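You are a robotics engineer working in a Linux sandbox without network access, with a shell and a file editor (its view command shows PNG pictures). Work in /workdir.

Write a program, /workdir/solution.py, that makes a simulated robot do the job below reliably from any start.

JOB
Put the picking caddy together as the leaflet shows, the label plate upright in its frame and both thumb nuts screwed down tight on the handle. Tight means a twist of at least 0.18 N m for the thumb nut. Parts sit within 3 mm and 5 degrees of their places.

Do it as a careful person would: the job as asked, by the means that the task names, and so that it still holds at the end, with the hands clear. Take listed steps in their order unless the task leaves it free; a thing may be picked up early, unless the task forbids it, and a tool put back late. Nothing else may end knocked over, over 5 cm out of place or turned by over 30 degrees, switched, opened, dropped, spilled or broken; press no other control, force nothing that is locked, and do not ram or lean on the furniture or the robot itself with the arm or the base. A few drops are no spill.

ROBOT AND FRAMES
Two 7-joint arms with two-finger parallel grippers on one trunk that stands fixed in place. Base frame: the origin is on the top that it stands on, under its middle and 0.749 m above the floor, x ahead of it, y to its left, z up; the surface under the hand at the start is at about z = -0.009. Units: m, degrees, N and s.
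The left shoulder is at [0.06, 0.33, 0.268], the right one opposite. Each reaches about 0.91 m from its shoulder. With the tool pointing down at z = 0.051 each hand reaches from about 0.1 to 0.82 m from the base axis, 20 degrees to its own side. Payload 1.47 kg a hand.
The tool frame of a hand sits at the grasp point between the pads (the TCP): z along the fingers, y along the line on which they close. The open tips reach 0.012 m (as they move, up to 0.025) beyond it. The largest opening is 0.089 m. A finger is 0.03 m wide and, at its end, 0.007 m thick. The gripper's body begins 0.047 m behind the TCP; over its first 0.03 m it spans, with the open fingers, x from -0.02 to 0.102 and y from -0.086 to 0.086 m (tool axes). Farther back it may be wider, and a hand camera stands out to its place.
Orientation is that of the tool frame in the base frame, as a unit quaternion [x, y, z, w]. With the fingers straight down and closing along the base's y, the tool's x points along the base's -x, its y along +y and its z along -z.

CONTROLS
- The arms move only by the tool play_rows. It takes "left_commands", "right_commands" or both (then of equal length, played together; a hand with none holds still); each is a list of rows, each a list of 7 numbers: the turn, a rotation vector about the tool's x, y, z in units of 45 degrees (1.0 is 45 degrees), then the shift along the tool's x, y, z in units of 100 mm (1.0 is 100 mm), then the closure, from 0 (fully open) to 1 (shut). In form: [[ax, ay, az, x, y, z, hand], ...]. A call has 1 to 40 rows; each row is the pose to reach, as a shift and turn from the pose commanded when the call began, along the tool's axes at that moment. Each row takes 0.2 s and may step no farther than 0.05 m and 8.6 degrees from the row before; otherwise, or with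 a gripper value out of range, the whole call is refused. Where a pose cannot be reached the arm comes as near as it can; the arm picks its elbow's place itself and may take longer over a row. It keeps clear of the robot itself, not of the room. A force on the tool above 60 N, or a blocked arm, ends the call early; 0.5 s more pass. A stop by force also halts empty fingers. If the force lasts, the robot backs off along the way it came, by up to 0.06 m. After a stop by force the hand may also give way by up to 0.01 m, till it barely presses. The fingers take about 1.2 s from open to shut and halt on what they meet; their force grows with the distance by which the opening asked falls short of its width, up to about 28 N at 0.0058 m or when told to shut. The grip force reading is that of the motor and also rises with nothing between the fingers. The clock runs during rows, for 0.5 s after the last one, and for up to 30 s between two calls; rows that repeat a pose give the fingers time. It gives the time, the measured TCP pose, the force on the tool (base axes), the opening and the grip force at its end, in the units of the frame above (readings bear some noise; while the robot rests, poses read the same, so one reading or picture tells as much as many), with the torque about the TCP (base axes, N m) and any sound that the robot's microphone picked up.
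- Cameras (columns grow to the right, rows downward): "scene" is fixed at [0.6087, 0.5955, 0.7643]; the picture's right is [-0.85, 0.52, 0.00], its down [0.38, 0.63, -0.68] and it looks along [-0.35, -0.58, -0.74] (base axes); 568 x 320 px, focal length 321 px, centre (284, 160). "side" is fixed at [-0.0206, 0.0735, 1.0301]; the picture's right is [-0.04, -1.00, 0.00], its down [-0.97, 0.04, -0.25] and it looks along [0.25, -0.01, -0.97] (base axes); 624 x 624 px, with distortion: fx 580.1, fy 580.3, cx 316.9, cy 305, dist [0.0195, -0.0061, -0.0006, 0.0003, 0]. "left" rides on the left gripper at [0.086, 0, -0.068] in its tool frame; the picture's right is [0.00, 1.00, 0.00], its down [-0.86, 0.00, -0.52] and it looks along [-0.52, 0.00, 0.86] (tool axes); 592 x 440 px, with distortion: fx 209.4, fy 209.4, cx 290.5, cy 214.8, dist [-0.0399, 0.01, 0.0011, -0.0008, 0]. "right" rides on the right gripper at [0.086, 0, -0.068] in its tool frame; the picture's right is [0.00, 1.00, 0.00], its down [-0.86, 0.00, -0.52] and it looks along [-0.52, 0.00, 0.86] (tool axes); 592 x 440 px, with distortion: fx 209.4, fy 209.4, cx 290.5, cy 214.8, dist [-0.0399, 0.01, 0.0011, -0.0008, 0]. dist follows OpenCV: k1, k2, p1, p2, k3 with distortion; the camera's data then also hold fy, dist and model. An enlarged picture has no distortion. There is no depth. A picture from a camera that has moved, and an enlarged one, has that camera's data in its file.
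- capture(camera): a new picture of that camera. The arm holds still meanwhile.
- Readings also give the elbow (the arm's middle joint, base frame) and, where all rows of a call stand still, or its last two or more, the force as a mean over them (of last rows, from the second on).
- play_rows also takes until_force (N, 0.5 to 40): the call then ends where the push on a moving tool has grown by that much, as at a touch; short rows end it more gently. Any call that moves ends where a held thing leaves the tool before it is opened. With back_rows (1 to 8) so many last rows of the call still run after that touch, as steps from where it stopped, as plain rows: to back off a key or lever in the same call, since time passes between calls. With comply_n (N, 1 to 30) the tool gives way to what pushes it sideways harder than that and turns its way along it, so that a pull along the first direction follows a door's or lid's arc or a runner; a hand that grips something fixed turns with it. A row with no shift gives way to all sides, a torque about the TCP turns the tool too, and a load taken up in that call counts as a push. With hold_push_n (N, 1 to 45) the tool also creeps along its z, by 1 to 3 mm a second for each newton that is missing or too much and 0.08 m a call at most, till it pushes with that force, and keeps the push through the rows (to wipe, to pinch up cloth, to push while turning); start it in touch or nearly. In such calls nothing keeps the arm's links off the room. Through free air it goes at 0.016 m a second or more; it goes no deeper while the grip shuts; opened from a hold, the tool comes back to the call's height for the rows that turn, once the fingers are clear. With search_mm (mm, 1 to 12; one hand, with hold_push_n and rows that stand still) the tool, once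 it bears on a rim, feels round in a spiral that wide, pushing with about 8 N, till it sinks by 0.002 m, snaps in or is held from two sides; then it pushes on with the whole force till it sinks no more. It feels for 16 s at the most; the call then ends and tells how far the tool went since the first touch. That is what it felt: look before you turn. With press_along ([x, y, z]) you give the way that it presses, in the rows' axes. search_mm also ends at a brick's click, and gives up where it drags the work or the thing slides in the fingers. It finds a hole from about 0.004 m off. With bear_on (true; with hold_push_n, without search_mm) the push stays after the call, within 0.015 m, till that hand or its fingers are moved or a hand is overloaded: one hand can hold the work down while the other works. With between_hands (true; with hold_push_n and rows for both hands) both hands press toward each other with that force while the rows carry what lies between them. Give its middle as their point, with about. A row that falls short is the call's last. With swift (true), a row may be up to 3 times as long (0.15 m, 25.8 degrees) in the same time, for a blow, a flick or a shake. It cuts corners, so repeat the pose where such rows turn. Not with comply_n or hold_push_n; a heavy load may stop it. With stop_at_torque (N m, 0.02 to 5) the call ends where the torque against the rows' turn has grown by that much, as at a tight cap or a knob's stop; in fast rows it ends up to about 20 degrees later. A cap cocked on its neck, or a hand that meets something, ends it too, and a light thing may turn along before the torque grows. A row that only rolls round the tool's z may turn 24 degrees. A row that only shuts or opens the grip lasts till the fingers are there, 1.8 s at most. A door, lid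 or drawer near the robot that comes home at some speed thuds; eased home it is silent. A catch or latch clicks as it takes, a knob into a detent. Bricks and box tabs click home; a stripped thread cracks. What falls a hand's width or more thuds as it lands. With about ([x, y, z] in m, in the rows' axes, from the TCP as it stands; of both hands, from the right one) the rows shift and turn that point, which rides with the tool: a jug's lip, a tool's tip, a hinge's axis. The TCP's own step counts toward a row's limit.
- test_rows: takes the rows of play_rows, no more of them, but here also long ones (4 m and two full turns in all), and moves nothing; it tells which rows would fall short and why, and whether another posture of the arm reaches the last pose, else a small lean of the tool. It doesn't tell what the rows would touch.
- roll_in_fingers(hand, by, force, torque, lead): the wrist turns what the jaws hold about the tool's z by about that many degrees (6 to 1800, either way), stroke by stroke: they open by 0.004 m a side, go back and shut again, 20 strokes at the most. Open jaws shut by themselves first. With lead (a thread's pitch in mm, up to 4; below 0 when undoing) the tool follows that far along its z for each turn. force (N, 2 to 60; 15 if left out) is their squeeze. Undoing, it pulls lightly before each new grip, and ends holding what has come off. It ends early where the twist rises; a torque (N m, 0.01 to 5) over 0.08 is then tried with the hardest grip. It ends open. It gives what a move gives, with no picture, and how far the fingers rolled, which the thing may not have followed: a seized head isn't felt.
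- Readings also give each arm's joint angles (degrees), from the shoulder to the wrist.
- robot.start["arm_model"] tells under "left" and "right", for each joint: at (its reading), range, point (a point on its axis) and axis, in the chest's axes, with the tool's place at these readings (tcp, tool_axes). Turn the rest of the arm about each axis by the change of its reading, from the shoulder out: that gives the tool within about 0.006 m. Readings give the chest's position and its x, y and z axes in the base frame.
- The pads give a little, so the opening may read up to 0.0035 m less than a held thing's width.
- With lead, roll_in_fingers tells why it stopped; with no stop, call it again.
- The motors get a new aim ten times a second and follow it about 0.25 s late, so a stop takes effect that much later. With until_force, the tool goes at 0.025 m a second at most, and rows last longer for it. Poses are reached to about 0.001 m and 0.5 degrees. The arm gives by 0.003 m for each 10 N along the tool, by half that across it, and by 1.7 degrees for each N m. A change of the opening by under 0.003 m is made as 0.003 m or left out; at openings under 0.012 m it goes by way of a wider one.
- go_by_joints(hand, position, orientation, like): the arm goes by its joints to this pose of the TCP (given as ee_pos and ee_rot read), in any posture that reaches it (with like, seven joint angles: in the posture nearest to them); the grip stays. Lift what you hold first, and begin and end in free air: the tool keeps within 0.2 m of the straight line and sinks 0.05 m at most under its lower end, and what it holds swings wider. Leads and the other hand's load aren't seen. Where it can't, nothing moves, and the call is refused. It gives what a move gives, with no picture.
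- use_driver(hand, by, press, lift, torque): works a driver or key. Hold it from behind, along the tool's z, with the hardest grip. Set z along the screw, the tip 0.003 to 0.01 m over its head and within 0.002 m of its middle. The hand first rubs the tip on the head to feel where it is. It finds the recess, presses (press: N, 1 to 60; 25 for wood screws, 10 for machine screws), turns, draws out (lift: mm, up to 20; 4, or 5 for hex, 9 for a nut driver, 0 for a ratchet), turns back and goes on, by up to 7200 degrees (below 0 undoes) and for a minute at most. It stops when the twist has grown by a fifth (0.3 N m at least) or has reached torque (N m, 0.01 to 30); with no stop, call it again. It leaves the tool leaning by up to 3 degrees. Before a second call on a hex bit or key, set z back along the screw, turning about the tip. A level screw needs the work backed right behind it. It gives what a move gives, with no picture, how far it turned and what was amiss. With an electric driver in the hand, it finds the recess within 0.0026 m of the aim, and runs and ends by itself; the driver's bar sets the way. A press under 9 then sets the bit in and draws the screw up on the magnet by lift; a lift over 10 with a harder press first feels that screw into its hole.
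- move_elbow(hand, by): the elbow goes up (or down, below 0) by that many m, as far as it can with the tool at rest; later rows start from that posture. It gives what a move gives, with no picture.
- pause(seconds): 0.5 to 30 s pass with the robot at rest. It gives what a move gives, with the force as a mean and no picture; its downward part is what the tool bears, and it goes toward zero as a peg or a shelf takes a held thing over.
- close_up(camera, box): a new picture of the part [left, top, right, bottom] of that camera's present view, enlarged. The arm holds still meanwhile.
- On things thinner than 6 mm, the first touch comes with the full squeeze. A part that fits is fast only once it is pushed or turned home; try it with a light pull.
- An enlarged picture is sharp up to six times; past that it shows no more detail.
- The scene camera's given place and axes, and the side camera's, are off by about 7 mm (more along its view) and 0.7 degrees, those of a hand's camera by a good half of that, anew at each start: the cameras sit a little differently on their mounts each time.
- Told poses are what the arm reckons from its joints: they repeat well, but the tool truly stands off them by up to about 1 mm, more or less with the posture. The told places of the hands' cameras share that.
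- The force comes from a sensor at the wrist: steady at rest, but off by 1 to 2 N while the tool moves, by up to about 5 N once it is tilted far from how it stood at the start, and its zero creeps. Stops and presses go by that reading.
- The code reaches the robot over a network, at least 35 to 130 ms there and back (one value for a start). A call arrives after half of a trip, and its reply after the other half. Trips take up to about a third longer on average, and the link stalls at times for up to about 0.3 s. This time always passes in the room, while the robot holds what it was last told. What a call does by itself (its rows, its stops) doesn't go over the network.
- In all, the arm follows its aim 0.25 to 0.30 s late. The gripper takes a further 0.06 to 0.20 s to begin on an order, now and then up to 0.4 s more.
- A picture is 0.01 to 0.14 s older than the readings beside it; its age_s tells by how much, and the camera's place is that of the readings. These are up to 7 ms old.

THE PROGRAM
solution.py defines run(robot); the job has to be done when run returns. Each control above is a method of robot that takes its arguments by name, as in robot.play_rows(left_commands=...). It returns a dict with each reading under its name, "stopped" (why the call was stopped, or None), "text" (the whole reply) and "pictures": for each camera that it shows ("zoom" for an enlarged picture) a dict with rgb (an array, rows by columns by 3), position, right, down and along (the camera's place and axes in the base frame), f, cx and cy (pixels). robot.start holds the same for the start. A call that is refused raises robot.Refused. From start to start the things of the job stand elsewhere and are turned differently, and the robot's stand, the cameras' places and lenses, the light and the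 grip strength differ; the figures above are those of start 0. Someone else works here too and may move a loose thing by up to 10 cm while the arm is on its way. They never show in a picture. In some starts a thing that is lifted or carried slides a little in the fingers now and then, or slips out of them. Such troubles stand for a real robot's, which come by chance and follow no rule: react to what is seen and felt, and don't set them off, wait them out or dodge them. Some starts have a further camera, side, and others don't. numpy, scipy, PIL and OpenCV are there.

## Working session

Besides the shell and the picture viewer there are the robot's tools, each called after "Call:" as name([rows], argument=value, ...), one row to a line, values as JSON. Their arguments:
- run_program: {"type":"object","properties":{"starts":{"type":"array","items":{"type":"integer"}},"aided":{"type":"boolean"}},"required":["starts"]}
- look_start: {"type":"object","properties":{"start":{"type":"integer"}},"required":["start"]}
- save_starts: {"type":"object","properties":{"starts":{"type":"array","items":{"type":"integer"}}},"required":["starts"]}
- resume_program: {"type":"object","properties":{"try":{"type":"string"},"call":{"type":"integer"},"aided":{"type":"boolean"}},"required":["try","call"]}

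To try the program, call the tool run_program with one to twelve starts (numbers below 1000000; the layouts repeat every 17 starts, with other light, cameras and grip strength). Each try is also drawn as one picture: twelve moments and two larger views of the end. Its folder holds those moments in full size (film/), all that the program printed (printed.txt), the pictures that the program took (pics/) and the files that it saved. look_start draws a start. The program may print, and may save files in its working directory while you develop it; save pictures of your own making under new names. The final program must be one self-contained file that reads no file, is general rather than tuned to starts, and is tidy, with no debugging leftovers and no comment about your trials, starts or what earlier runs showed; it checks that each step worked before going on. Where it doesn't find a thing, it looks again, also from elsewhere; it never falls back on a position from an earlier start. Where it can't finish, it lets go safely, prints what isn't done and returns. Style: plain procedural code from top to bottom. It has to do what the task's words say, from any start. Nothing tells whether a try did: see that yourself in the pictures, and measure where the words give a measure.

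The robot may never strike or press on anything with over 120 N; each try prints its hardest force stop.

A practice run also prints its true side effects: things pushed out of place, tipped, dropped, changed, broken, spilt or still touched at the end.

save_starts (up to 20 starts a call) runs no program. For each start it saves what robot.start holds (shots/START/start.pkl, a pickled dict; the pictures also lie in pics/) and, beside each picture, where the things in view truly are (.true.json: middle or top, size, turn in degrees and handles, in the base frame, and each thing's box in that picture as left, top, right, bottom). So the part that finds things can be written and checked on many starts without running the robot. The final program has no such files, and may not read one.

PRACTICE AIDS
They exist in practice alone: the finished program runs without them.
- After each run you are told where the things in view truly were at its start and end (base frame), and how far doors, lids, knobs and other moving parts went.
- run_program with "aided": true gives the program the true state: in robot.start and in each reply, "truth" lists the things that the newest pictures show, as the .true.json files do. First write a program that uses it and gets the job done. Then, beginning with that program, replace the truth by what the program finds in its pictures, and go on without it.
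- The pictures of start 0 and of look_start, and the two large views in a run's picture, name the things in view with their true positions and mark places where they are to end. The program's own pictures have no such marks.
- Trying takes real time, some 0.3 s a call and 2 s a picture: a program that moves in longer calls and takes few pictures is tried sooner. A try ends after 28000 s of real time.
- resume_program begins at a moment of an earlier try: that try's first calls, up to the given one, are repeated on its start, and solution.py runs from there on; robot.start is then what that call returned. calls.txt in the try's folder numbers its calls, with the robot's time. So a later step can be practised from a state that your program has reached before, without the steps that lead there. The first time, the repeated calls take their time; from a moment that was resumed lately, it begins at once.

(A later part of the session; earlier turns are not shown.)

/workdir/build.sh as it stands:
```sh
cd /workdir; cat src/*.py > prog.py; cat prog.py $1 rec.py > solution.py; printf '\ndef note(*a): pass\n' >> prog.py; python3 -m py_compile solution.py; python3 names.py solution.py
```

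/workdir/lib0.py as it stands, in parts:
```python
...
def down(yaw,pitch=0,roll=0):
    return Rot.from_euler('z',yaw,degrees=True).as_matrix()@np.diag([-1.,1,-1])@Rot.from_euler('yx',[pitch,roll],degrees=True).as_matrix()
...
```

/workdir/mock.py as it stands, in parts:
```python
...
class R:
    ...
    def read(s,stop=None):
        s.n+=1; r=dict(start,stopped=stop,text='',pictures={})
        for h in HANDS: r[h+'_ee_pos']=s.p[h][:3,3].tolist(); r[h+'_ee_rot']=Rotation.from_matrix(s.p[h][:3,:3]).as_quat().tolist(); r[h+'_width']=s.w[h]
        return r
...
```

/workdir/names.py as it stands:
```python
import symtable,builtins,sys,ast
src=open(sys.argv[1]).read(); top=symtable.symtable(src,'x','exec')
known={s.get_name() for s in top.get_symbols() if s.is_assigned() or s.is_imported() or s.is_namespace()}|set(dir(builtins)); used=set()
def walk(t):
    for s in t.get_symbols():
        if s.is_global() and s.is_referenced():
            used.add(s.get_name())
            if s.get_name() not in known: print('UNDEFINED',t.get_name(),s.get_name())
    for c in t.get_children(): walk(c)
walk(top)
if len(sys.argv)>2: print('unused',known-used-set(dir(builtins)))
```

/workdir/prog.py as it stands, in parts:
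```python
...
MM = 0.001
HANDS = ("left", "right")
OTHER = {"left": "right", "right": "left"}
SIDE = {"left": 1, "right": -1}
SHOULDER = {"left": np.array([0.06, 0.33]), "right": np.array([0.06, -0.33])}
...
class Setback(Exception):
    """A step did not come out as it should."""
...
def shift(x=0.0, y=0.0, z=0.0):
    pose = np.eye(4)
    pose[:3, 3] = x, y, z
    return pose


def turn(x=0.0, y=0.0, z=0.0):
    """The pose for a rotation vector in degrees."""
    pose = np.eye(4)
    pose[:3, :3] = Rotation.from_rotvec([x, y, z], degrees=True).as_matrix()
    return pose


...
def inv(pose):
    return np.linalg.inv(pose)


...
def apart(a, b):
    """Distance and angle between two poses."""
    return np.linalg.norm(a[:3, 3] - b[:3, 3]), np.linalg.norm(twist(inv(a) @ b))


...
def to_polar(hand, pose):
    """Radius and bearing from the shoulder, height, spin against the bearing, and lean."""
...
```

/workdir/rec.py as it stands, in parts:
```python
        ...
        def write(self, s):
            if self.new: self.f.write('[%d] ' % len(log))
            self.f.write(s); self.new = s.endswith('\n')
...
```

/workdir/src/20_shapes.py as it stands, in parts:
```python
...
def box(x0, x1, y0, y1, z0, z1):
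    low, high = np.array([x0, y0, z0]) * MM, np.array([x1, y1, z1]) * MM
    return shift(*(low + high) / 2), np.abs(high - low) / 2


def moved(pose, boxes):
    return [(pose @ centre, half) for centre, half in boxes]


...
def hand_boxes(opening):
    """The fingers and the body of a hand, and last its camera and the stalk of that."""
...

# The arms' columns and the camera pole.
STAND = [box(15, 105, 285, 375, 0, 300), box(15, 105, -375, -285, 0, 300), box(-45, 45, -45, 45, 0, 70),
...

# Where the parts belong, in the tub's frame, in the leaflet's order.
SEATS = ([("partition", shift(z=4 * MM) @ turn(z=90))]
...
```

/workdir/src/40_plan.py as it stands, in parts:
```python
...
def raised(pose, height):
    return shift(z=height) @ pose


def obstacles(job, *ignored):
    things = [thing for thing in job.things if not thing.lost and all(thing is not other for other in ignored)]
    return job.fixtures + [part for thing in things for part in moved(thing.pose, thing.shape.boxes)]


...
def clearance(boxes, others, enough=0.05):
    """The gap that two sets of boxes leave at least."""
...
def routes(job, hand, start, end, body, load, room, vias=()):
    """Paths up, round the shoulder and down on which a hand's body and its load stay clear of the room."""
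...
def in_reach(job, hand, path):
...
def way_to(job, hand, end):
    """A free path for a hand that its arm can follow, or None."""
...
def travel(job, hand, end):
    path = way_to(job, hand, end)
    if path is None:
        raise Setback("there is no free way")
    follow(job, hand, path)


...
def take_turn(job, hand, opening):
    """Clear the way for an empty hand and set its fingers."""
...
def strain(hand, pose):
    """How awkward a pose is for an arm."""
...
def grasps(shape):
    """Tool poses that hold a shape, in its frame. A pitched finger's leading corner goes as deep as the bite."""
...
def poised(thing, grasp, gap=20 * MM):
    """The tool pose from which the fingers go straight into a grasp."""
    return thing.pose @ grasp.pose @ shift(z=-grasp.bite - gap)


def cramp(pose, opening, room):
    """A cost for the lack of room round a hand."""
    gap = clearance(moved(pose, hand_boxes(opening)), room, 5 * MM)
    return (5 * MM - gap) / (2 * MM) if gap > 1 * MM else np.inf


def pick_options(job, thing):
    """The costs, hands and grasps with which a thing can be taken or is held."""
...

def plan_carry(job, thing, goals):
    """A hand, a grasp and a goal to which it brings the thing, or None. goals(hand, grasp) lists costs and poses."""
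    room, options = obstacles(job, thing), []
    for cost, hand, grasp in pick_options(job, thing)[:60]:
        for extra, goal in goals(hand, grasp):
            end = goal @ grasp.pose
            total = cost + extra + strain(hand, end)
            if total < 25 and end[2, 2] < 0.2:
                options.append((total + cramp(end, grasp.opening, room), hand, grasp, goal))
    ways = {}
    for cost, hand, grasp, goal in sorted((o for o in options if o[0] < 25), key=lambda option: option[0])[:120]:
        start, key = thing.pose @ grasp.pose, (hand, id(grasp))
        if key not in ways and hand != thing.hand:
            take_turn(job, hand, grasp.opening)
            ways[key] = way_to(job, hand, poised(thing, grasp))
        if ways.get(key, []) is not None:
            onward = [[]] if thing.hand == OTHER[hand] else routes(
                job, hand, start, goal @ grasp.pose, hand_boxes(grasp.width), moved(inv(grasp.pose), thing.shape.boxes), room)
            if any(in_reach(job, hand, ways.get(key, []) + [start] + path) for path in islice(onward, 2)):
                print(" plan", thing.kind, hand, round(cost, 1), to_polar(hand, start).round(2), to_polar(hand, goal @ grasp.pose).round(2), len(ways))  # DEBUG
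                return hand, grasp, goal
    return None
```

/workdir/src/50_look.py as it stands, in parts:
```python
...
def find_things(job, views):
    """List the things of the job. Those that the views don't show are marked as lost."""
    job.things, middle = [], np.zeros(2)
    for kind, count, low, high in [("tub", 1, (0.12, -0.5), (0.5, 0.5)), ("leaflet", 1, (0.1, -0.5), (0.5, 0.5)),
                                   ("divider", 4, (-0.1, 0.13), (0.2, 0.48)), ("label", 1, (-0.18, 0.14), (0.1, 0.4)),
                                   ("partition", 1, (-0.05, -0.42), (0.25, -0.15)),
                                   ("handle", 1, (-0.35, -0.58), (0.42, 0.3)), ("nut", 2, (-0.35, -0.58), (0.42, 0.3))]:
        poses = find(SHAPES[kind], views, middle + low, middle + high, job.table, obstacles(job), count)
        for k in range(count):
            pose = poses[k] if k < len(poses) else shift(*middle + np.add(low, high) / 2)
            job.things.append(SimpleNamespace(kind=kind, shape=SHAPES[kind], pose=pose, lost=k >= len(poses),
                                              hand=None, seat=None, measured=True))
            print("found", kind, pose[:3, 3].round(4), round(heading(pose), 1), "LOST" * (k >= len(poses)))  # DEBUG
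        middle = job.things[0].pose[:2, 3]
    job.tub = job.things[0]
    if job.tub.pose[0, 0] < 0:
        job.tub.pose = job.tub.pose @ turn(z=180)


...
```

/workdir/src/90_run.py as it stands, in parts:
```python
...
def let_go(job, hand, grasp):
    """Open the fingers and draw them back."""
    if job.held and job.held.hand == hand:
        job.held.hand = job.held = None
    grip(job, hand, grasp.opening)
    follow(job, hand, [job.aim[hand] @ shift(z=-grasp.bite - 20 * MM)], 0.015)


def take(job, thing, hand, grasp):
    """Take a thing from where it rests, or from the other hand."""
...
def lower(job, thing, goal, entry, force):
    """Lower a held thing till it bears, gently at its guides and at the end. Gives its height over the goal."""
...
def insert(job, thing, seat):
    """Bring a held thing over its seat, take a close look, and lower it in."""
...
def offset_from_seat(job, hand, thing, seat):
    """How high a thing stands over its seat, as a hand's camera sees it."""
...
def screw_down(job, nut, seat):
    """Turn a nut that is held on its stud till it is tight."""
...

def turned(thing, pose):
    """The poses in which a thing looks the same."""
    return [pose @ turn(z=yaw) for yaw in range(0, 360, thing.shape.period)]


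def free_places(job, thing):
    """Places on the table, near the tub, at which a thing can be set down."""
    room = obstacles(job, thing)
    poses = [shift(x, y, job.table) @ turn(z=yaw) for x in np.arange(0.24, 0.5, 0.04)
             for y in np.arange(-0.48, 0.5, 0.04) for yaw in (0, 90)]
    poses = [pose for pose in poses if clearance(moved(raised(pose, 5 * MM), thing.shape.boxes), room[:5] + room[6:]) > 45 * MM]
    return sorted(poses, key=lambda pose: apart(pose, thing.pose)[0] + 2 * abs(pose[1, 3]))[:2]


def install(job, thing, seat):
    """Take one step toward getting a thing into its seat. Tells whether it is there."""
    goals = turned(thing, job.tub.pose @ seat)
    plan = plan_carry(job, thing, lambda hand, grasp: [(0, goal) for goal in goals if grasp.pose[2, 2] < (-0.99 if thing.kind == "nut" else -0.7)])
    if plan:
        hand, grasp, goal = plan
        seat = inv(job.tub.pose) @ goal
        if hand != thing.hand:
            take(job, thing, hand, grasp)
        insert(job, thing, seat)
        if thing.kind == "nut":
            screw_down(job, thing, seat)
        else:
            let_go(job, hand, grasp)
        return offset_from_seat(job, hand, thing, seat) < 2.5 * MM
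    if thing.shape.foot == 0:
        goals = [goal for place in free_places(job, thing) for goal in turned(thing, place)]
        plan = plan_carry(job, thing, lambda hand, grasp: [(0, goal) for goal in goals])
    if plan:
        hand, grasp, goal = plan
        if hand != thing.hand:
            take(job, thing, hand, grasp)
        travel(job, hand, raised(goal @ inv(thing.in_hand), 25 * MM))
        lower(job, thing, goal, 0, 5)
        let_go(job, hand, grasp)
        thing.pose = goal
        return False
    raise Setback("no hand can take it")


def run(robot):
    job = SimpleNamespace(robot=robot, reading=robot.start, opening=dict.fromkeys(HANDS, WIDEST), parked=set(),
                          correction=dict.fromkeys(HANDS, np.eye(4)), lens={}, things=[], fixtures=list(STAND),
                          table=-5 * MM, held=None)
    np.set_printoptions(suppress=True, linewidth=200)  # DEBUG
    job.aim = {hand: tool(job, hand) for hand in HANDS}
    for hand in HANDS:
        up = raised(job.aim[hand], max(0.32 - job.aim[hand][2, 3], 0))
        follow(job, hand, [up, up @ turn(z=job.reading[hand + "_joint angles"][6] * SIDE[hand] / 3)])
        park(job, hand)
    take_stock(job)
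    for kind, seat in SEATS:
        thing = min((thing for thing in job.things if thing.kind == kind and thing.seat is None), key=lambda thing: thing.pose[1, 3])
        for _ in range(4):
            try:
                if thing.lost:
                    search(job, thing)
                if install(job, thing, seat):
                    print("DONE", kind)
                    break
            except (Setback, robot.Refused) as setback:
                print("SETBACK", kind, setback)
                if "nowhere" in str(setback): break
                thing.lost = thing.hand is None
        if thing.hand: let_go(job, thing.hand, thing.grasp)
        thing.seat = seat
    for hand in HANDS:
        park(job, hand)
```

View /workdir/pics/m.png

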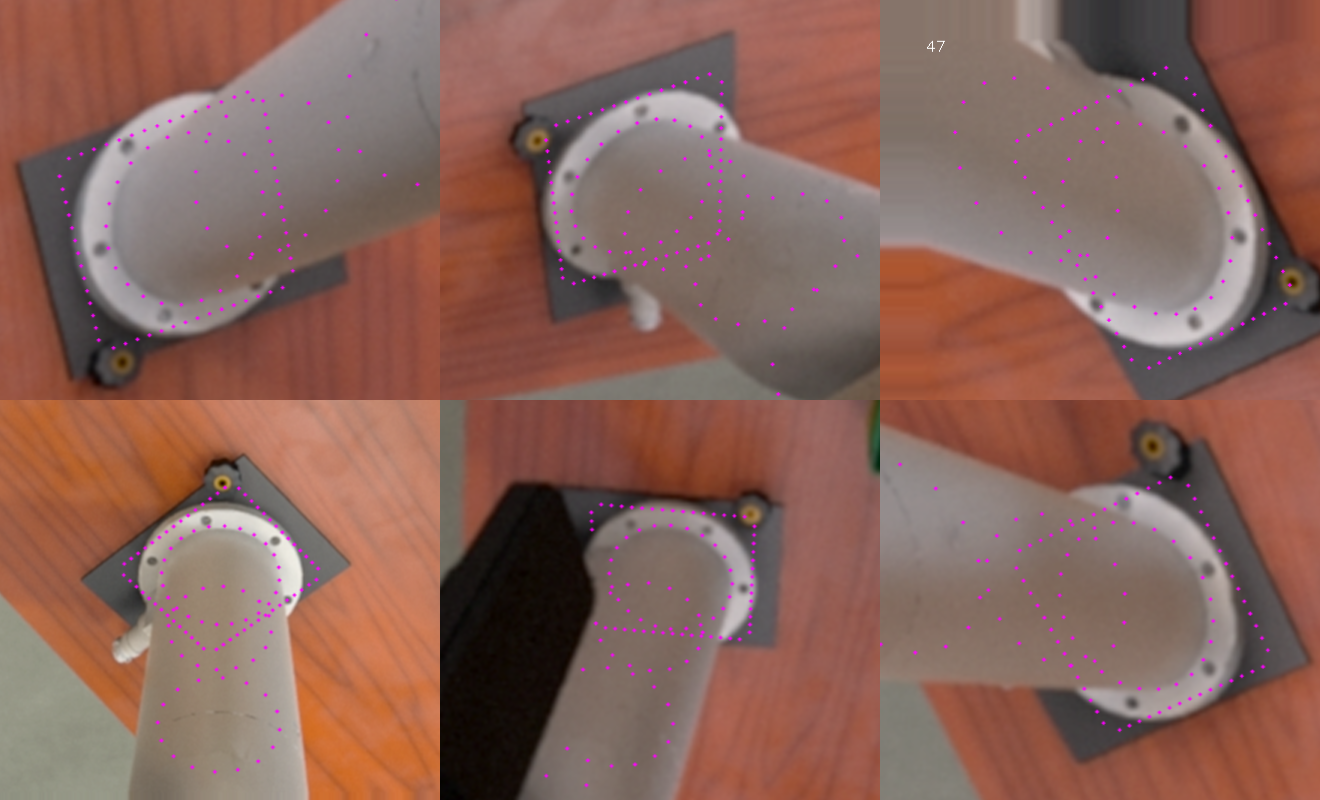

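```bash
cd /workdir && python3 - <<'EOF'
s=open('src/20_shapes.py').read()
a=s.index("# The arms' columns"); b=s.index('# Where the parts belong')
s=s[:a]+'''# The camera pole, and the arms' round columns with their flanges.
STAND = [box(-45, 45, -45, 45, 0, 70), box(-90, 90, -30, 30, 70, 120), box(-20, 20, -20, 20, 120, 900)] + [
    (shift(*SHOULDER[hand], height / 2) @ turn(z=yaw), np.array([radius, 0.4 * radius, height / 2]))
    for hand, yaw, (radius, height) in product(HANDS, (0, 45, 90, 135), [(0.046, 0.3), (0.057, 0.008)])]

'''+s[b:]
open('src/20_shapes.py','w').write(s)
s=open('src/40_plan.py').read()
a=s.index('def plan_carry')
s=s[:a]+'''def turned(thing, pose):
    """The poses in which a thing looks the same."""
    return [pose @ turn(z=yaw) for yaw in range(0, 360, thing.shape.period)]


def setting_costs(hand, grasp, goals, room):
    """The costs and poses of those goals at which a hand can set a thing."""
    costs = [(strain(hand, goal @ grasp.pose), goal) for goal in goals if (goal @ grasp.pose)[2, 2] < -0.6]
    return [(cost + cramp(goal @ grasp.pose, grasp.opening, room), goal) for cost, goal in costs if cost < 15]


def seating_costs(job, thing, seat, hand, grasp, room):
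    """The same for its seat. That needs a grasp from the top, and for a nut one along its axis."""
    from_top = grasp.pose[2, 2] < (-0.99 if thing.kind == "nut" else -0.7)
    return setting_costs(hand, grasp, turned(thing, job.tub.pose @ seat) if from_top else [], room)


def free_places(job, thing, room):
    """Poses on the table, between the arms, in which a thing can be set down."""
    poses = [shift(x, y, job.table) @ turn(z=yaw) for x in np.arange(0.26, 0.5, 0.04)
             for y in np.arange(-0.48, 0.5, 0.04) for yaw in range(0, thing.shape.period, 90)]
    around = [(centre, half) for centre, half in room if centre[2, 3] > job.table]
    poses = [pose for pose in poses if clearance(moved(pose, thing.shape.boxes), around) > 40 * MM]
    poses.sort(key=lambda pose: apart(pose, thing.pose)[0] + 1.5 * abs(pose[1, 3]))
    return [goal for pose in poses[:2] for goal in turned(thing, pose)]


def meeting_costs(job, hand, grasp, onward, room):
    """The costs and poses at which a hand can hold a thing out for the other to take with one of the onward grasps."""
    body = moved(grasp.pose, hand_boxes(grasp.opening))
    cost, second = next(((cost, other) for cost, other in onward if cramp(other.pose, other.opening, body) < 1), (0, None))
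    options = []
    for y, yaw, lean in product((-0.2, 0, 0.2), (-35, 0, 35), (0, -40)) if second else ():
        a, b = grasp.pose[:3, 2], second.pose[:3, 2]
        pose = np.eye(4)
        pose[:3, :3] = Rotation.align_vectors([SIDE[hand] * Y, -Z], [b - a, a + b - 0.01 * grasp.pose[:3, 0]])[0].as_matrix()
        pose = shift(0.36, y, 0.21) @ turn(z=yaw) @ turn(y=lean) @ pose @ shift(*-grasp.anchor[:3, 3])
        over_tub = max(0.22 - abs(y - job.tub.pose[1, 3]), 0) / 0.1
        options.append((cost + over_tub + (abs(yaw) - lean) / 70 + strain(OTHER[hand], pose @ second.pose)
                        + cramp(pose @ second.pose, second.opening, room) + strain(hand, pose @ grasp.pose)
                        + cramp(pose @ grasp.pose, grasp.opening, room), pose))
    return sorted(options, key=lambda option: option[0])[:4]


def carry_options(job, thing, seat):
    """The ways to get a thing on: to its seat, to a better place on the table, or to the other hand."""
    room, options, onward = obstacles(job, thing), [], {}
    for hand in HANDS:
        costs = [(grasp.cost + min([cost for cost, _ in seating_costs(job, thing, seat, hand, grasp, room)] + [9]), grasp)
                 for grasp in grasps(thing.shape)]
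        onward[hand] = sorted(costs, key=lambda option: option[0])[:40]
    least = min(onward[hand][0][0] for hand in HANDS)
    places = [] if thing.shape.foot else free_places(job, thing, room)
    for cost, hand, grasp in pick_options(job, thing)[:50]:
        ends = [("table", extra + least + 5, goal) for extra, goal in setting_costs(hand, grasp, places, room)]
        if thing.measured:
            ends += [("seat", *end) for end in seating_costs(job, thing, seat, hand, grasp, room)]
        if thing.kind != "nut":
            ends += [("hand", extra + 10, goal) for extra, goal in meeting_costs(job, hand, grasp, onward[OTHER[hand]], room)]
        for purpose, extra, goal in ends:
            repeats = sum(np.allclose(goal @ grasp.pose, pose, atol=0.02) for pose in thing.tried)
            options.append(SimpleNamespace(cost=cost + extra + repeats * (1 if purpose == "seat" else 5),
                                           hand=hand, grasp=grasp, goal=goal, purpose=purpose))
    return sorted((option for option in options if option.cost < 45), key=lambda option: option.cost)


def plan_carry(job, thing, seat):
    """The best of the ways to get a thing on that the arm can follow, or None."""
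    ways, room = {}, obstacles(job, thing)
    for plan in carry_options(job, thing, seat)[:400]:
        hand, grasp = plan.hand, plan.grasp
        start, key = thing.pose @ grasp.pose, (hand, id(grasp))
        if key not in ways and hand != thing.hand:
            take_turn(job, hand, grasp.opening)
            way = way_to(job, hand, poised(thing, grasp))
            ways[key] = way + [start] if way and in_reach(job, hand, way + [start]) else None
        if ways.get(key, []) is not None:
            load = moved(inv(grasp.pose), thing.shape.boxes)
            onward = islice(routes(job, hand, start, plan.goal @ grasp.pose, hand_boxes(grasp.width), load, room), 3)
            if thing.hand == OTHER[hand] or any(in_reach(job, hand, ways.get(key, []) + path) for path in onward):
                thing.tried.append(plan.goal @ grasp.pose)
                print(" plan", thing.kind, hand, "%s%.1f" % (plan.purpose, plan.cost), to_polar(hand, start).round(2), to_polar(hand, plan.goal @ grasp.pose).round(2), len(ways), grasp.width, (grasp.anchor[:3, 3] * 1e3).round())  # DEBUG
                return plan
    return None
'''
open('src/40_plan.py','w').write(s)
s=open('src/50_look.py').read()
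s=s.replace("measured=True))","measured=True, tried=[]))")
open('src/50_look.py','w').write(s)
s=open('src/90_run.py').read()
a=s.index('def turned'); b=s.index('def run(')
s=s[:a]+'''def install(job, thing, seat):
    """Take one step toward getting a thing into its seat. Tells whether it is there."""
    plan = plan_carry(job, thing, seat)
    if plan is None:
        raise Setback("no hand can take it")
    hand, grasp = plan.hand, plan.grasp
    if hand != thing.hand:
        take(job, thing, hand, grasp)
    if plan.purpose == "hand":
        travel(job, hand, plan.goal @ grasp.pose)
    elif plan.purpose == "table":
        travel(job, hand, raised(plan.goal @ inv(thing.in_hand), 25 * MM))
        lower(job, thing, plan.goal, 0, 5)
        let_go(job, hand, grasp)
        thing.pose, thing.measured = plan.goal, True
    else:
        seat = inv(job.tub.pose) @ plan.goal
        insert(job, thing, seat)
        if thing.kind == "nut":
            screw_down(job, thing, seat)
        else:
            let_go(job, hand, grasp)
        return offset_from_seat(job, hand, thing, seat) < 2.5 * MM
    return False


'''+s[b:]
open('src/90_run.py','w').write(s)
EOF
for s in 3 6 8 9; do python3 mock.py $s 2>&1 | grep -v "refit\|found\|gripped\|down\|DONE\|divider\|roll\|partition" | cut -c1-150; done
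```

```text
table -0.0073 [0.3 0.3 0.3 0.3 0.3 0.3 0.3 0.3 0.3 0.3 0.3]
 plan label left seat3.1 [  0.21  23.14   0.06 243.86 -14.98   0.79] [  0.22 -49.9    0.09 136.9   14.98  -0.79] 1 0.003 [ 0.  0. 50.]
 plan handle left seat0.0 [  0.37 -68.9    0.06 238.9    0.     0.  ] [  0.29 -37.4    0.13 124.4    0.    -0.  ] 1 0.016 [ 0.  0. 64.]
 plan nut left seat5.0 [  0.54 -82.86   0.02 229.36  -0.    -0.  ] [  0.36 -52.05   0.1  161.55  -0.    -0.  ] 1 0.027 [ 0.  0. 16.]
 plan nut left seat0.3 [  0.39 -20.4    0.02 196.9    0.     0.  ] [  0.24 -15.25   0.1  124.75   0.     0.  ] 1 0.027 [ 0.  0. 16.]
calls 175 pics 90 rows 1187 cpu 11
table -0.0093 [0.3 0.3 0.3 0.3 0.3 0.3 0.3 0.3 0.3 0.3 0.3]
 plan label right seat4.7 [  0.38  67.99   0.06 202.01 -15.    -0.  ] [  0.15  43.42   0.09 226.58 -15.     0.  ] 1 0.003 [ 0.  0. 50.]
 plan handle right seat1.9 [  0.21 -93.74   0.06 145.74  -0.     0.  ] [  0.22  27.92   0.13 242.08   0.    -0.  ] 1 0.016 [ 0.  0. 64.]
 plan nut right seat2.1 [  0.25 -35.48   0.02 177.98   0.     0.  ] [  0.19  -2.38   0.1  114.88   0.     0.  ] 1 0.027 [ 0.  0. 16.]
 plan nut right seat0.0 [  0.35  16.19   0.02 176.31  -0.     0.  ] [  0.29  47.76   0.1  199.74  -0.     0.  ] 1 0.027 [ 0.  0. 16.]
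calls 178 pics 88 rows 1290 cpu 11
table -0.0013 [0.3 0.3 0.3 0.3 0.3 0.3 0.3 0.3 0.3 0.3 0.3]
 plan label right seat4.5 [  0.66  75.67   0.07 196.33  -0.    -0.  ] [  0.41  70.07   0.1  201.93  -0.    -0.  ] 1 0.003 [ 0.  0. 50.]
 plan handle right seat0.1 [  0.29  12.29   0.07 269.71  -0.    -0.  ] [  0.45  60.26   0.14 211.74  -0.    -0.  ] 1 0.016 [ 0.  0. 64.]
 plan nut right table9.8 [  0.11  91.78   0.03 127.72 -19.08  23.15] [  0.3   35.12   0.03 167.38 -11.48  27.72] 1 0.027 [ 0.  0. 16.]
 plan nut right seat0.0 [  0.29  35.31   0.03 167.19  -0.     0.  ] [  0.36  51.05   0.1  198.45  -0.     0.  ] 1 0.027 [ 0.  0. 16.]
 plan nut left seat5.7 [  0.55 -82.84   0.03 232.34   0.     0.  ] [  0.27 -35.89   0.1  150.39   0.     0.  ] 1 0.027 [ 0.  0. 16.]
calls 204 pics 92 rows 1379 cpu 13
table -0.0043 [0.3 0.3 0.3 0.3 0.3 0.3 0.3 0.3 0.3 0.3 0.3]
 plan label left seat0.9 [  0.26 -37.18   0.06 120.18  -0.     0.  ] [  0.43 -70.05   0.09 153.05  -0.     0.  ] 1 0.003 [ 0.  0. 50.]
 plan handle right seat0.4 [  0.42 -14.83   0.06  94.83  -0.     0.  ] [  0.34  47.65   0.13 215.35   0.    -0.  ] 1 0.016 [ 0.  0. 64.]
 plan nut right seat0.5 [  0.23   3.68   0.02 190.82  -0.     0.  ] [  0.26  33.26   0.1  207.24  -0.     0.  ] 1 0.027 [ 0.  0. 16.]
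 plan nut right table10.4 [  0.09  46.3    0.03 149.2   -8.02  28.91] [  0.5   36.44   0.03 256.06 -27.72 -11.48] 1 0.027 [ 0.  0. 16.]
 plan nut right seat0.0 [  0.49  35.94   0.02 166.56  -0.     0.  ] [  0.43  56.12   0.1  184.38  -0.     0.  ] 1 0.027 [ 0.  0. 16.]
calls 184 pics 91 rows 1307 cpu 12
```

```bash
cd /workdir && sh build.sh && rm -rf runs/012_*
```

```text
(no output)
```

Call:
run_program(starts=[0,3,5,6,8,9,13,14,15,16], aided=true)

```text
start 0: the program ran to its end; ended at 765 s after 312 calls; force stops 0; side effects: none; picture: runs/014_start0/film.png
truly, at the start (base frame, m): long partition middle [0.381, -0.175, 0.029], turned -88.0 degrees; short divider middle [0.314, 0.442, 0.028], turned 2.0 degrees; short divider middle [0.316, 0.392, 0.028], turned 2.0 degrees; short divider middle [0.318, 0.343, 0.028], turned 2.0 degrees; short divider middle [0.321, 0.293, 0.028], turned 2.0 degrees; label plate middle [0.208, 0.343, 0.021], turned -88.0 degrees; carry handle middle [0.149, -0.164, 0.023], turned -161.0 degrees; thumb nut middle [0.281, -0.274, -0.001], turned -33.0 degrees; thumb nut middle [0.516, -0.152, -0.001], turned -4.0 degrees; leaflet middle [0.565, 0.199, 0.123], turned -72.0 degrees; caddy tub middle [0.265, 0.095, 0.036], turned -88.0 degrees
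truly, at the end (base frame, m): long partition middle [0.269, 0.096, 0.028], turned -88.0 degrees; short divider middle [0.229, 0.136, 0.027], turned 2.0 degrees; short divider middle [0.307, 0.139, 0.027], turned 3.0 degrees; short divider middle [0.231, 0.052, 0.027], turned 2.0 degrees; short divider middle [0.311, 0.055, 0.027], turned 2.0 degrees; label plate middle [0.187, 0.093, 0.05], turned 92.0 degrees; carry handle middle [0.27, 0.095, 0.095], turned 92.0 degrees; thumb nut middle [0.273, -0.014, 0.077], turned -53.0 degrees; thumb nut middle [0.265, 0.206, 0.077], turned 36.0 degrees
[308] DONE nut

start 3: the program ran to its end; ended at 949 s after 1047 calls; force stops 0; side effects: none; picture: runs/014_start3/film.png
truly, at the start (base frame, m): long partition middle [0.372, -0.123, 0.031], turned -93.0 degrees; short divider middle [0.364, 0.498, 0.03], turned -3.0 degrees; short divider middle [0.361, 0.448, 0.03], turned -3.0 degrees; short divider middle [0.359, 0.398, 0.03], turned -3.0 degrees; short divider middle [0.356, 0.348, 0.03], turned -3.0 degrees; label plate middle [0.249, 0.409, 0.023], turned -93.0 degrees; carry handle middle [0.192, -0.012, 0.025], turned 170.0 degrees; thumb nut middle [0.423, 0.195, 0.001], turned 19.0 degrees; thumb nut middle [0.127, -0.205, 0.001], turned -101.0 degrees; leaflet middle [0.599, 0.186, 0.125], turned -106.0 degrees; caddy tub middle [0.283, 0.157, 0.038], turned -93.0 degrees
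truly, at the end (base frame, m): long partition middle [0.287, 0.157, 0.03], turned -93.0 degrees; short divider middle [0.249, 0.2, 0.029], turned -2.0 degrees; short divider middle [0.328, 0.197, 0.029], turned -3.0 degrees; short divider middle [0.246, 0.116, 0.029], turned -2.0 degrees; short divider middle [0.325, 0.113, 0.029], turned -3.0 degrees; label plate middle [0.205, 0.16, 0.052], turned 87.0 degrees; carry handle middle [0.287, 0.156, 0.097], turned 87.0 degrees; thumb nut middle [0.291, 0.267, 0.079], turned -60.0 degrees; thumb nut middle [0.103, -0.25, 0.001], turned -98.0 degrees
[1044] DONE nut

start 5: the program ran to its end; ended at 914 s after 607 calls; force stops 0; side effects: none; picture: runs/014_start5/film.png
truly, at the start (base frame, m): long partition middle [0.404, -0.186, 0.034], turned -87.0 degrees; short divider middle [0.334, 0.432, 0.033], turned 3.0 degrees; short divider middle [0.337, 0.382, 0.033], turned 3.0 degrees; short divider middle [0.339, 0.332, 0.033], turned 3.0 degrees; short divider middle [0.342, 0.282, 0.033], turned 3.0 degrees; label plate middle [0.229, 0.332, 0.026], turned -87.0 degrees; carry handle middle [0.308, -0.246, 0.028], turned -72.0 degrees; thumb nut middle [0.099, -0.229, 0.004], turned 19.0 degrees; thumb nut middle [0.145, -0.082, 0.004], turned 146.0 degrees; leaflet middle [0.609, 0.068, 0.128], turned -71.0 degrees; caddy tub middle [0.287, 0.084, 0.041], turned -87.0 degrees
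truly, at the end (base frame, m): long partition middle [0.29, 0.084, 0.033], turned -87.0 degrees; short divider middle [0.248, 0.124, 0.032], turned 3.0 degrees; short divider middle [0.327, 0.128, 0.032], turned -176.0 degrees; short divider middle [0.253, 0.04, 0.032], turned -177.0 degrees; short divider middle [0.332, 0.045, 0.032], turned -176.0 degrees; label plate middle [0.208, 0.08, 0.055], turned -87.0 degrees; carry handle middle [0.291, 0.084, 0.1], turned -87.0 degrees; thumb nut middle [0.296, -0.025, 0.082], turned -7.0 degrees; thumb nut middle [0.459, 0.0, 0.004], turned -180.0 degrees
[602]   down [ 0.4  0.6 -0.3] [-0.3, 0.5, -0.3] [-0.1, -0.04, -0.01]

start 6: the program ran to its end; ended at 1063 s after 508 calls; force stops 0; side effects: none; picture: runs/014_start6/film.png
truly, at the start (base frame, m): long partition middle [0.353, -0.503, 0.029], turned -90.0 degrees; short divider middle [0.313, 0.117, 0.028], turned 0.0 degrees; short divider middle [0.313, 0.067, 0.028], turned 0.0 degrees; short divider middle [0.313, 0.017, 0.028], turned 0.0 degrees; short divider middle [0.313, -0.033, 0.028], turned 0.0 degrees; label plate middle [0.203, 0.022, 0.021], turned -90.0 degrees; carry handle middle [0.046, -0.544, 0.023], turned -128.0 degrees; thumb nut middle [0.394, -0.233, -0.001], turned 80.0 degrees; thumb nut middle [0.262, -0.474, -0.001], turned 30.0 degrees; leaflet middle [0.57, -0.165, 0.123], turned -77.0 degrees; caddy tub middle [0.249, -0.228, 0.036], turned -90.0 degrees
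truly, at the end (base frame, m): long partition middle [0.397, 0.027, -0.002], turned 85.0 degrees; short divider middle [0.291, -0.188, 0.027], turned -178.0 degrees; short divider middle [0.087, 0.067, 0.023], turned 1.0 degrees; short divider middle [0.231, -0.287, -0.004], turned -176.0 degrees; short divider middle [0.126, -0.03, -0.008], turned 6.0 degrees; label plate middle [0.172, -0.229, 0.05], turned -90.0 degrees; carry handle middle [0.253, -0.229, 0.095], turned 90.0 degrees; thumb nut middle [0.254, -0.119, 0.077], turned 121.0 degrees; thumb nut middle [0.254, -0.339, 0.077], turned 121.0 degrees
[505] SETBACK nut it is nowhere to be seen

start 8: the program ran to its end; ended at 1021 s after 557 calls; force stops 0; side effects: none; picture: runs/014_start8/film.png
truly, at the start (base frame, m): long partition middle [0.395, -0.21, 0.038], turned -88.0 degrees; short divider middle [0.329, 0.408, 0.036], turned 2.0 degrees; short divider middle [0.331, 0.358, 0.036], turned 2.0 degrees; short divider middle [0.333, 0.308, 0.036], turned 2.0 degrees; short divider middle [0.335, 0.258, 0.036], turned 2.0 degrees; label plate middle [0.223, 0.308, 0.029], turned -88.0 degrees; carry handle middle [0.34, -0.269, 0.031], turned -78.0 degrees; thumb nut middle [0.128, -0.211, 0.007], turned -8.0 degrees; thumb nut middle [0.053, -0.218, 0.007], turned 62.0 degrees; leaflet middle [0.507, 0.118, 0.132], turned -89.0 degrees; caddy tub middle [0.28, 0.061, 0.044], turned -88.0 degrees
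truly, at the end (base frame, m): long partition middle [0.284, 0.06, 0.037], turned -87.0 degrees; short divider middle [0.242, 0.1, 0.035], turned -177.0 degrees; short divider middle [0.322, 0.104, 0.035], turned 3.0 degrees; short divider middle [0.247, 0.016, 0.035], turned 2.0 degrees; short divider middle [0.326, 0.02, 0.035], turned 3.0 degrees; label plate middle [0.202, 0.056, 0.058], turned -87.0 degrees; carry handle middle [0.285, 0.06, 0.103], turned 93.0 degrees; thumb nut middle [0.279, 0.17, 0.085], turned -9.0 degrees; thumb nut middle [0.289, -0.05, 0.085], turned 78.0 degrees
[553] DONE nut

start 9: the program ran to its end; ended at 967 s after 724 calls; force stops 0; side effects: none; picture: runs/014_start9/film.png
truly, at the start (base frame, m): long partition middle [0.355, -0.365, 0.035], turned -97.0 degrees; short divider middle [0.387, 0.255, 0.033], turned -7.0 degrees; short divider middle [0.381, 0.205, 0.033], turned -7.0 degrees; short divider middle [0.375, 0.156, 0.033], turned -7.0 degrees; short divider middle [0.37, 0.106, 0.033], turned -7.0 degrees; label plate middle [0.267, 0.173, 0.026], turned -97.0 degrees; carry handle middle [0.468, -0.438, 0.028], turned -100.0 degrees; thumb nut middle [0.118, -0.266, 0.004], turned -7.0 degrees; thumb nut middle [0.293, -0.315, 0.004], turned 172.0 degrees; leaflet middle [0.63, -0.074, 0.129], turned -107.0 degrees; caddy tub middle [0.284, -0.08, 0.041], turned -97.0 degrees
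truly, at the end (base frame, m): long partition middle [0.286, -0.08, 0.034], turned 83.0 degrees; short divider middle [0.252, -0.034, 0.032], turned -7.0 degrees; short divider middle [0.331, -0.043, 0.032], turned 174.0 degrees; short divider middle [0.243, -0.117, 0.032], turned -6.0 degrees; short divider middle [0.322, -0.126, 0.032], turned -6.0 degrees; label plate middle [0.205, -0.071, 0.055], turned -96.0 degrees; carry handle middle [0.288, -0.081, 0.1], turned 84.0 degrees; thumb nut middle [0.118, -0.266, 0.004], turned -7.0 degrees; thumb nut middle [0.274, -0.19, 0.082], turned -159.0 degrees
[721] SETBACK nut no hand can take it

start 13: the program ran to its end; ended at 1137 s after 635 calls; force stops 0; side effects: none; picture: runs/014_start13/film.png
truly, at the start (base frame, m): long partition middle [0.423, -0.225, 0.03], turned -84.0 degrees; short divider middle [0.32, 0.388, 0.029], turned 6.0 degrees; short divider middle [0.325, 0.338, 0.029], turned 6.0 degrees; short divider middle [0.33, 0.289, 0.029], turned 6.0 degrees; short divider middle [0.335, 0.239, 0.029], turned 6.0 degrees; label plate middle [0.22, 0.282, 0.022], turned -84.0 degrees; carry handle middle [0.354, -0.272, 0.024], turned -101.0 degrees; thumb nut middle [0.169, -0.28, 0.0], turned -168.0 degrees; thumb nut middle [0.228, -0.226, 0.0], turned 64.0 degrees; leaflet middle [0.548, 0.201, 0.124], turned -70.0 degrees; caddy tub middle [0.292, 0.038, 0.037], turned -84.0 degrees
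truly, at the end (base frame, m): long partition middle [0.296, 0.039, 0.029], turned -84.0 degrees; short divider middle [0.252, 0.076, -0.003], turned 92.0 degrees; short divider middle [0.331, 0.086, 0.028], turned 6.0 degrees; short divider middle [0.26, -0.007, 0.028], turned 6.0 degrees; short divider middle [0.339, 0.001, 0.028], turned -174.0 degrees; label plate middle [0.214, 0.03, 0.051], turned -84.0 degrees; carry handle middle [0.296, 0.039, 0.095], turned -84.0 degrees; thumb nut middle [0.307, -0.07, 0.077], turned -149.0 degrees; thumb nut middle [0.284, 0.149, 0.077], turned -1.0 degrees
[632] SETBACK nut it is nowhere to be seen

start 14: the program ran to its end; ended at 1124 s after 587 calls; force stops 0; side effects: none; picture: runs/014_start14/film.png
truly, at the start (base frame, m): long partition middle [0.423, -0.251, 0.036], turned -83.0 degrees; short divider middle [0.309, 0.36, 0.034], turned 7.0 degrees; short divider middle [0.315, 0.31, 0.034], turned 7.0 degrees; short divider middle [0.321, 0.261, 0.034], turned 7.0 degrees; short divider middle [0.327, 0.211, 0.034], turned 7.0 degrees; label plate middle [0.211, 0.253, 0.027], turned -83.0 degrees; carry handle middle [0.322, -0.406, 0.029], turned 13.0 degrees; thumb nut middle [0.558, -0.265, 0.005], turned -39.0 degrees; thumb nut middle [0.28, -0.262, 0.005], turned 135.0 degrees; leaflet middle [0.582, 0.013, 0.13], turned -91.0 degrees; caddy tub middle [0.287, 0.01, 0.042], turned -83.0 degrees
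truly, at the end (base frame, m): long partition middle [0.292, 0.01, 0.035], turned -83.0 degrees; short divider middle [0.247, 0.047, 0.033], turned -173.0 degrees; short divider middle [0.325, 0.056, 0.033], turned 7.0 degrees; short divider middle [0.258, -0.037, 0.033], turned 7.0 degrees; short divider middle [0.337, -0.027, 0.033], turned 7.0 degrees; label plate middle [0.42, 0.171, -0.001], turned 104.0 degrees; carry handle middle [0.292, 0.01, 0.101], turned 97.0 degrees; thumb nut middle [0.305, -0.099, 0.083], turned 40.0 degrees; thumb nut middle [0.278, 0.119, 0.083], turned 173.0 degrees
[584] DONE nut

start 15: the program ran to its end; ended at 983 s after 434 calls; force stops 0; side effects: none; picture: runs/014_start15/film.png
truly, at the start (base frame, m): long partition middle [0.378, -0.083, 0.032], turned -85.0 degrees; short divider middle [0.283, 0.531, 0.031], turned 5.0 degrees; short divider middle [0.288, 0.481, 0.031], turned 5.0 degrees; short divider middle [0.292, 0.431, 0.031], turned 5.0 degrees; short divider middle [0.296, 0.381, 0.031], turned 5.0 degrees; label plate middle [0.182, 0.426, 0.024], turned -85.0 degrees; carry handle middle [0.109, -0.12, 0.026], turned -83.0 degrees; thumb nut middle [0.116, 0.093, 0.002], turned 46.0 degrees; thumb nut middle [0.304, -0.044, 0.002], turned 77.0 degrees; leaflet middle [0.553, 0.154, 0.126], turned -81.0 degrees; caddy tub middle [0.25, 0.181, 0.039], turned -85.0 degrees
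truly, at the end (base frame, m): long partition middle [0.254, 0.182, 0.031], turned -85.0 degrees; short divider middle [0.21, 0.22, 0.03], turned 5.0 degrees; short divider middle [0.289, 0.228, 0.03], turned 6.0 degrees; short divider middle [0.219, 0.136, 0.03], turned -175.0 degrees; short divider middle [0.298, 0.144, 0.03], turned -174.0 degrees; label plate middle [0.172, 0.174, 0.053], turned 96.0 degrees; carry handle middle [0.254, 0.183, 0.098], turned 95.0 degrees; thumb nut middle [0.243, 0.292, 0.08], turned 131.0 degrees; thumb nut middle [0.265, 0.073, 0.08], turned 86.0 degrees
[431] DONE nut

start 16: the program ran to its end; ended at 1255 s after 687 calls; force stops 0; side effects: none; picture: runs/014_start16/film.png
truly, at the start (base frame, m): long partition middle [0.424, -0.238, 0.033], turned -85.0 degrees; short divider middle [0.326, 0.375, 0.032], turned 5.0 degrees; short divider middle [0.331, 0.325, 0.032], turned 5.0 degrees; short divider middle [0.336, 0.276, 0.032], turned 5.0 degrees; short divider middle [0.34, 0.226, 0.032], turned 5.0 degrees; label plate middle [0.226, 0.27, 0.025], turned -85.0 degrees; carry handle middle [0.384, -0.253, 0.027], turned -86.0 degrees; thumb nut middle [0.128, -0.033, 0.003], turned -149.0 degrees; thumb nut middle [0.312, -0.224, 0.003], turned -121.0 degrees; leaflet middle [0.615, 0.003, 0.127], turned -96.0 degrees; caddy tub middle [0.295, 0.026, 0.04], turned -85.0 degrees
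truly, at the end (base frame, m): long partition middle [0.299, 0.027, 0.032], turned -84.0 degrees; short divider middle [0.256, 0.064, 0.031], turned 6.0 degrees; short divider middle [0.334, 0.072, 0.031], turned 5.0 degrees; short divider middle [0.264, -0.019, 0.031], turned 6.0 degrees; short divider middle [0.342, -0.012, 0.031], turned 5.0 degrees; label plate middle [0.216, 0.018, 0.054], turned -84.0 degrees; carry handle middle [0.299, 0.027, 0.099], turned -84.0 degrees; thumb nut middle [0.288, 0.136, 0.081], turned -144.0 degrees; thumb nut middle [0.309, -0.083, 0.081], turned 176.0 degrees
[684] SETBACK nut it is nowhere to be seen
```

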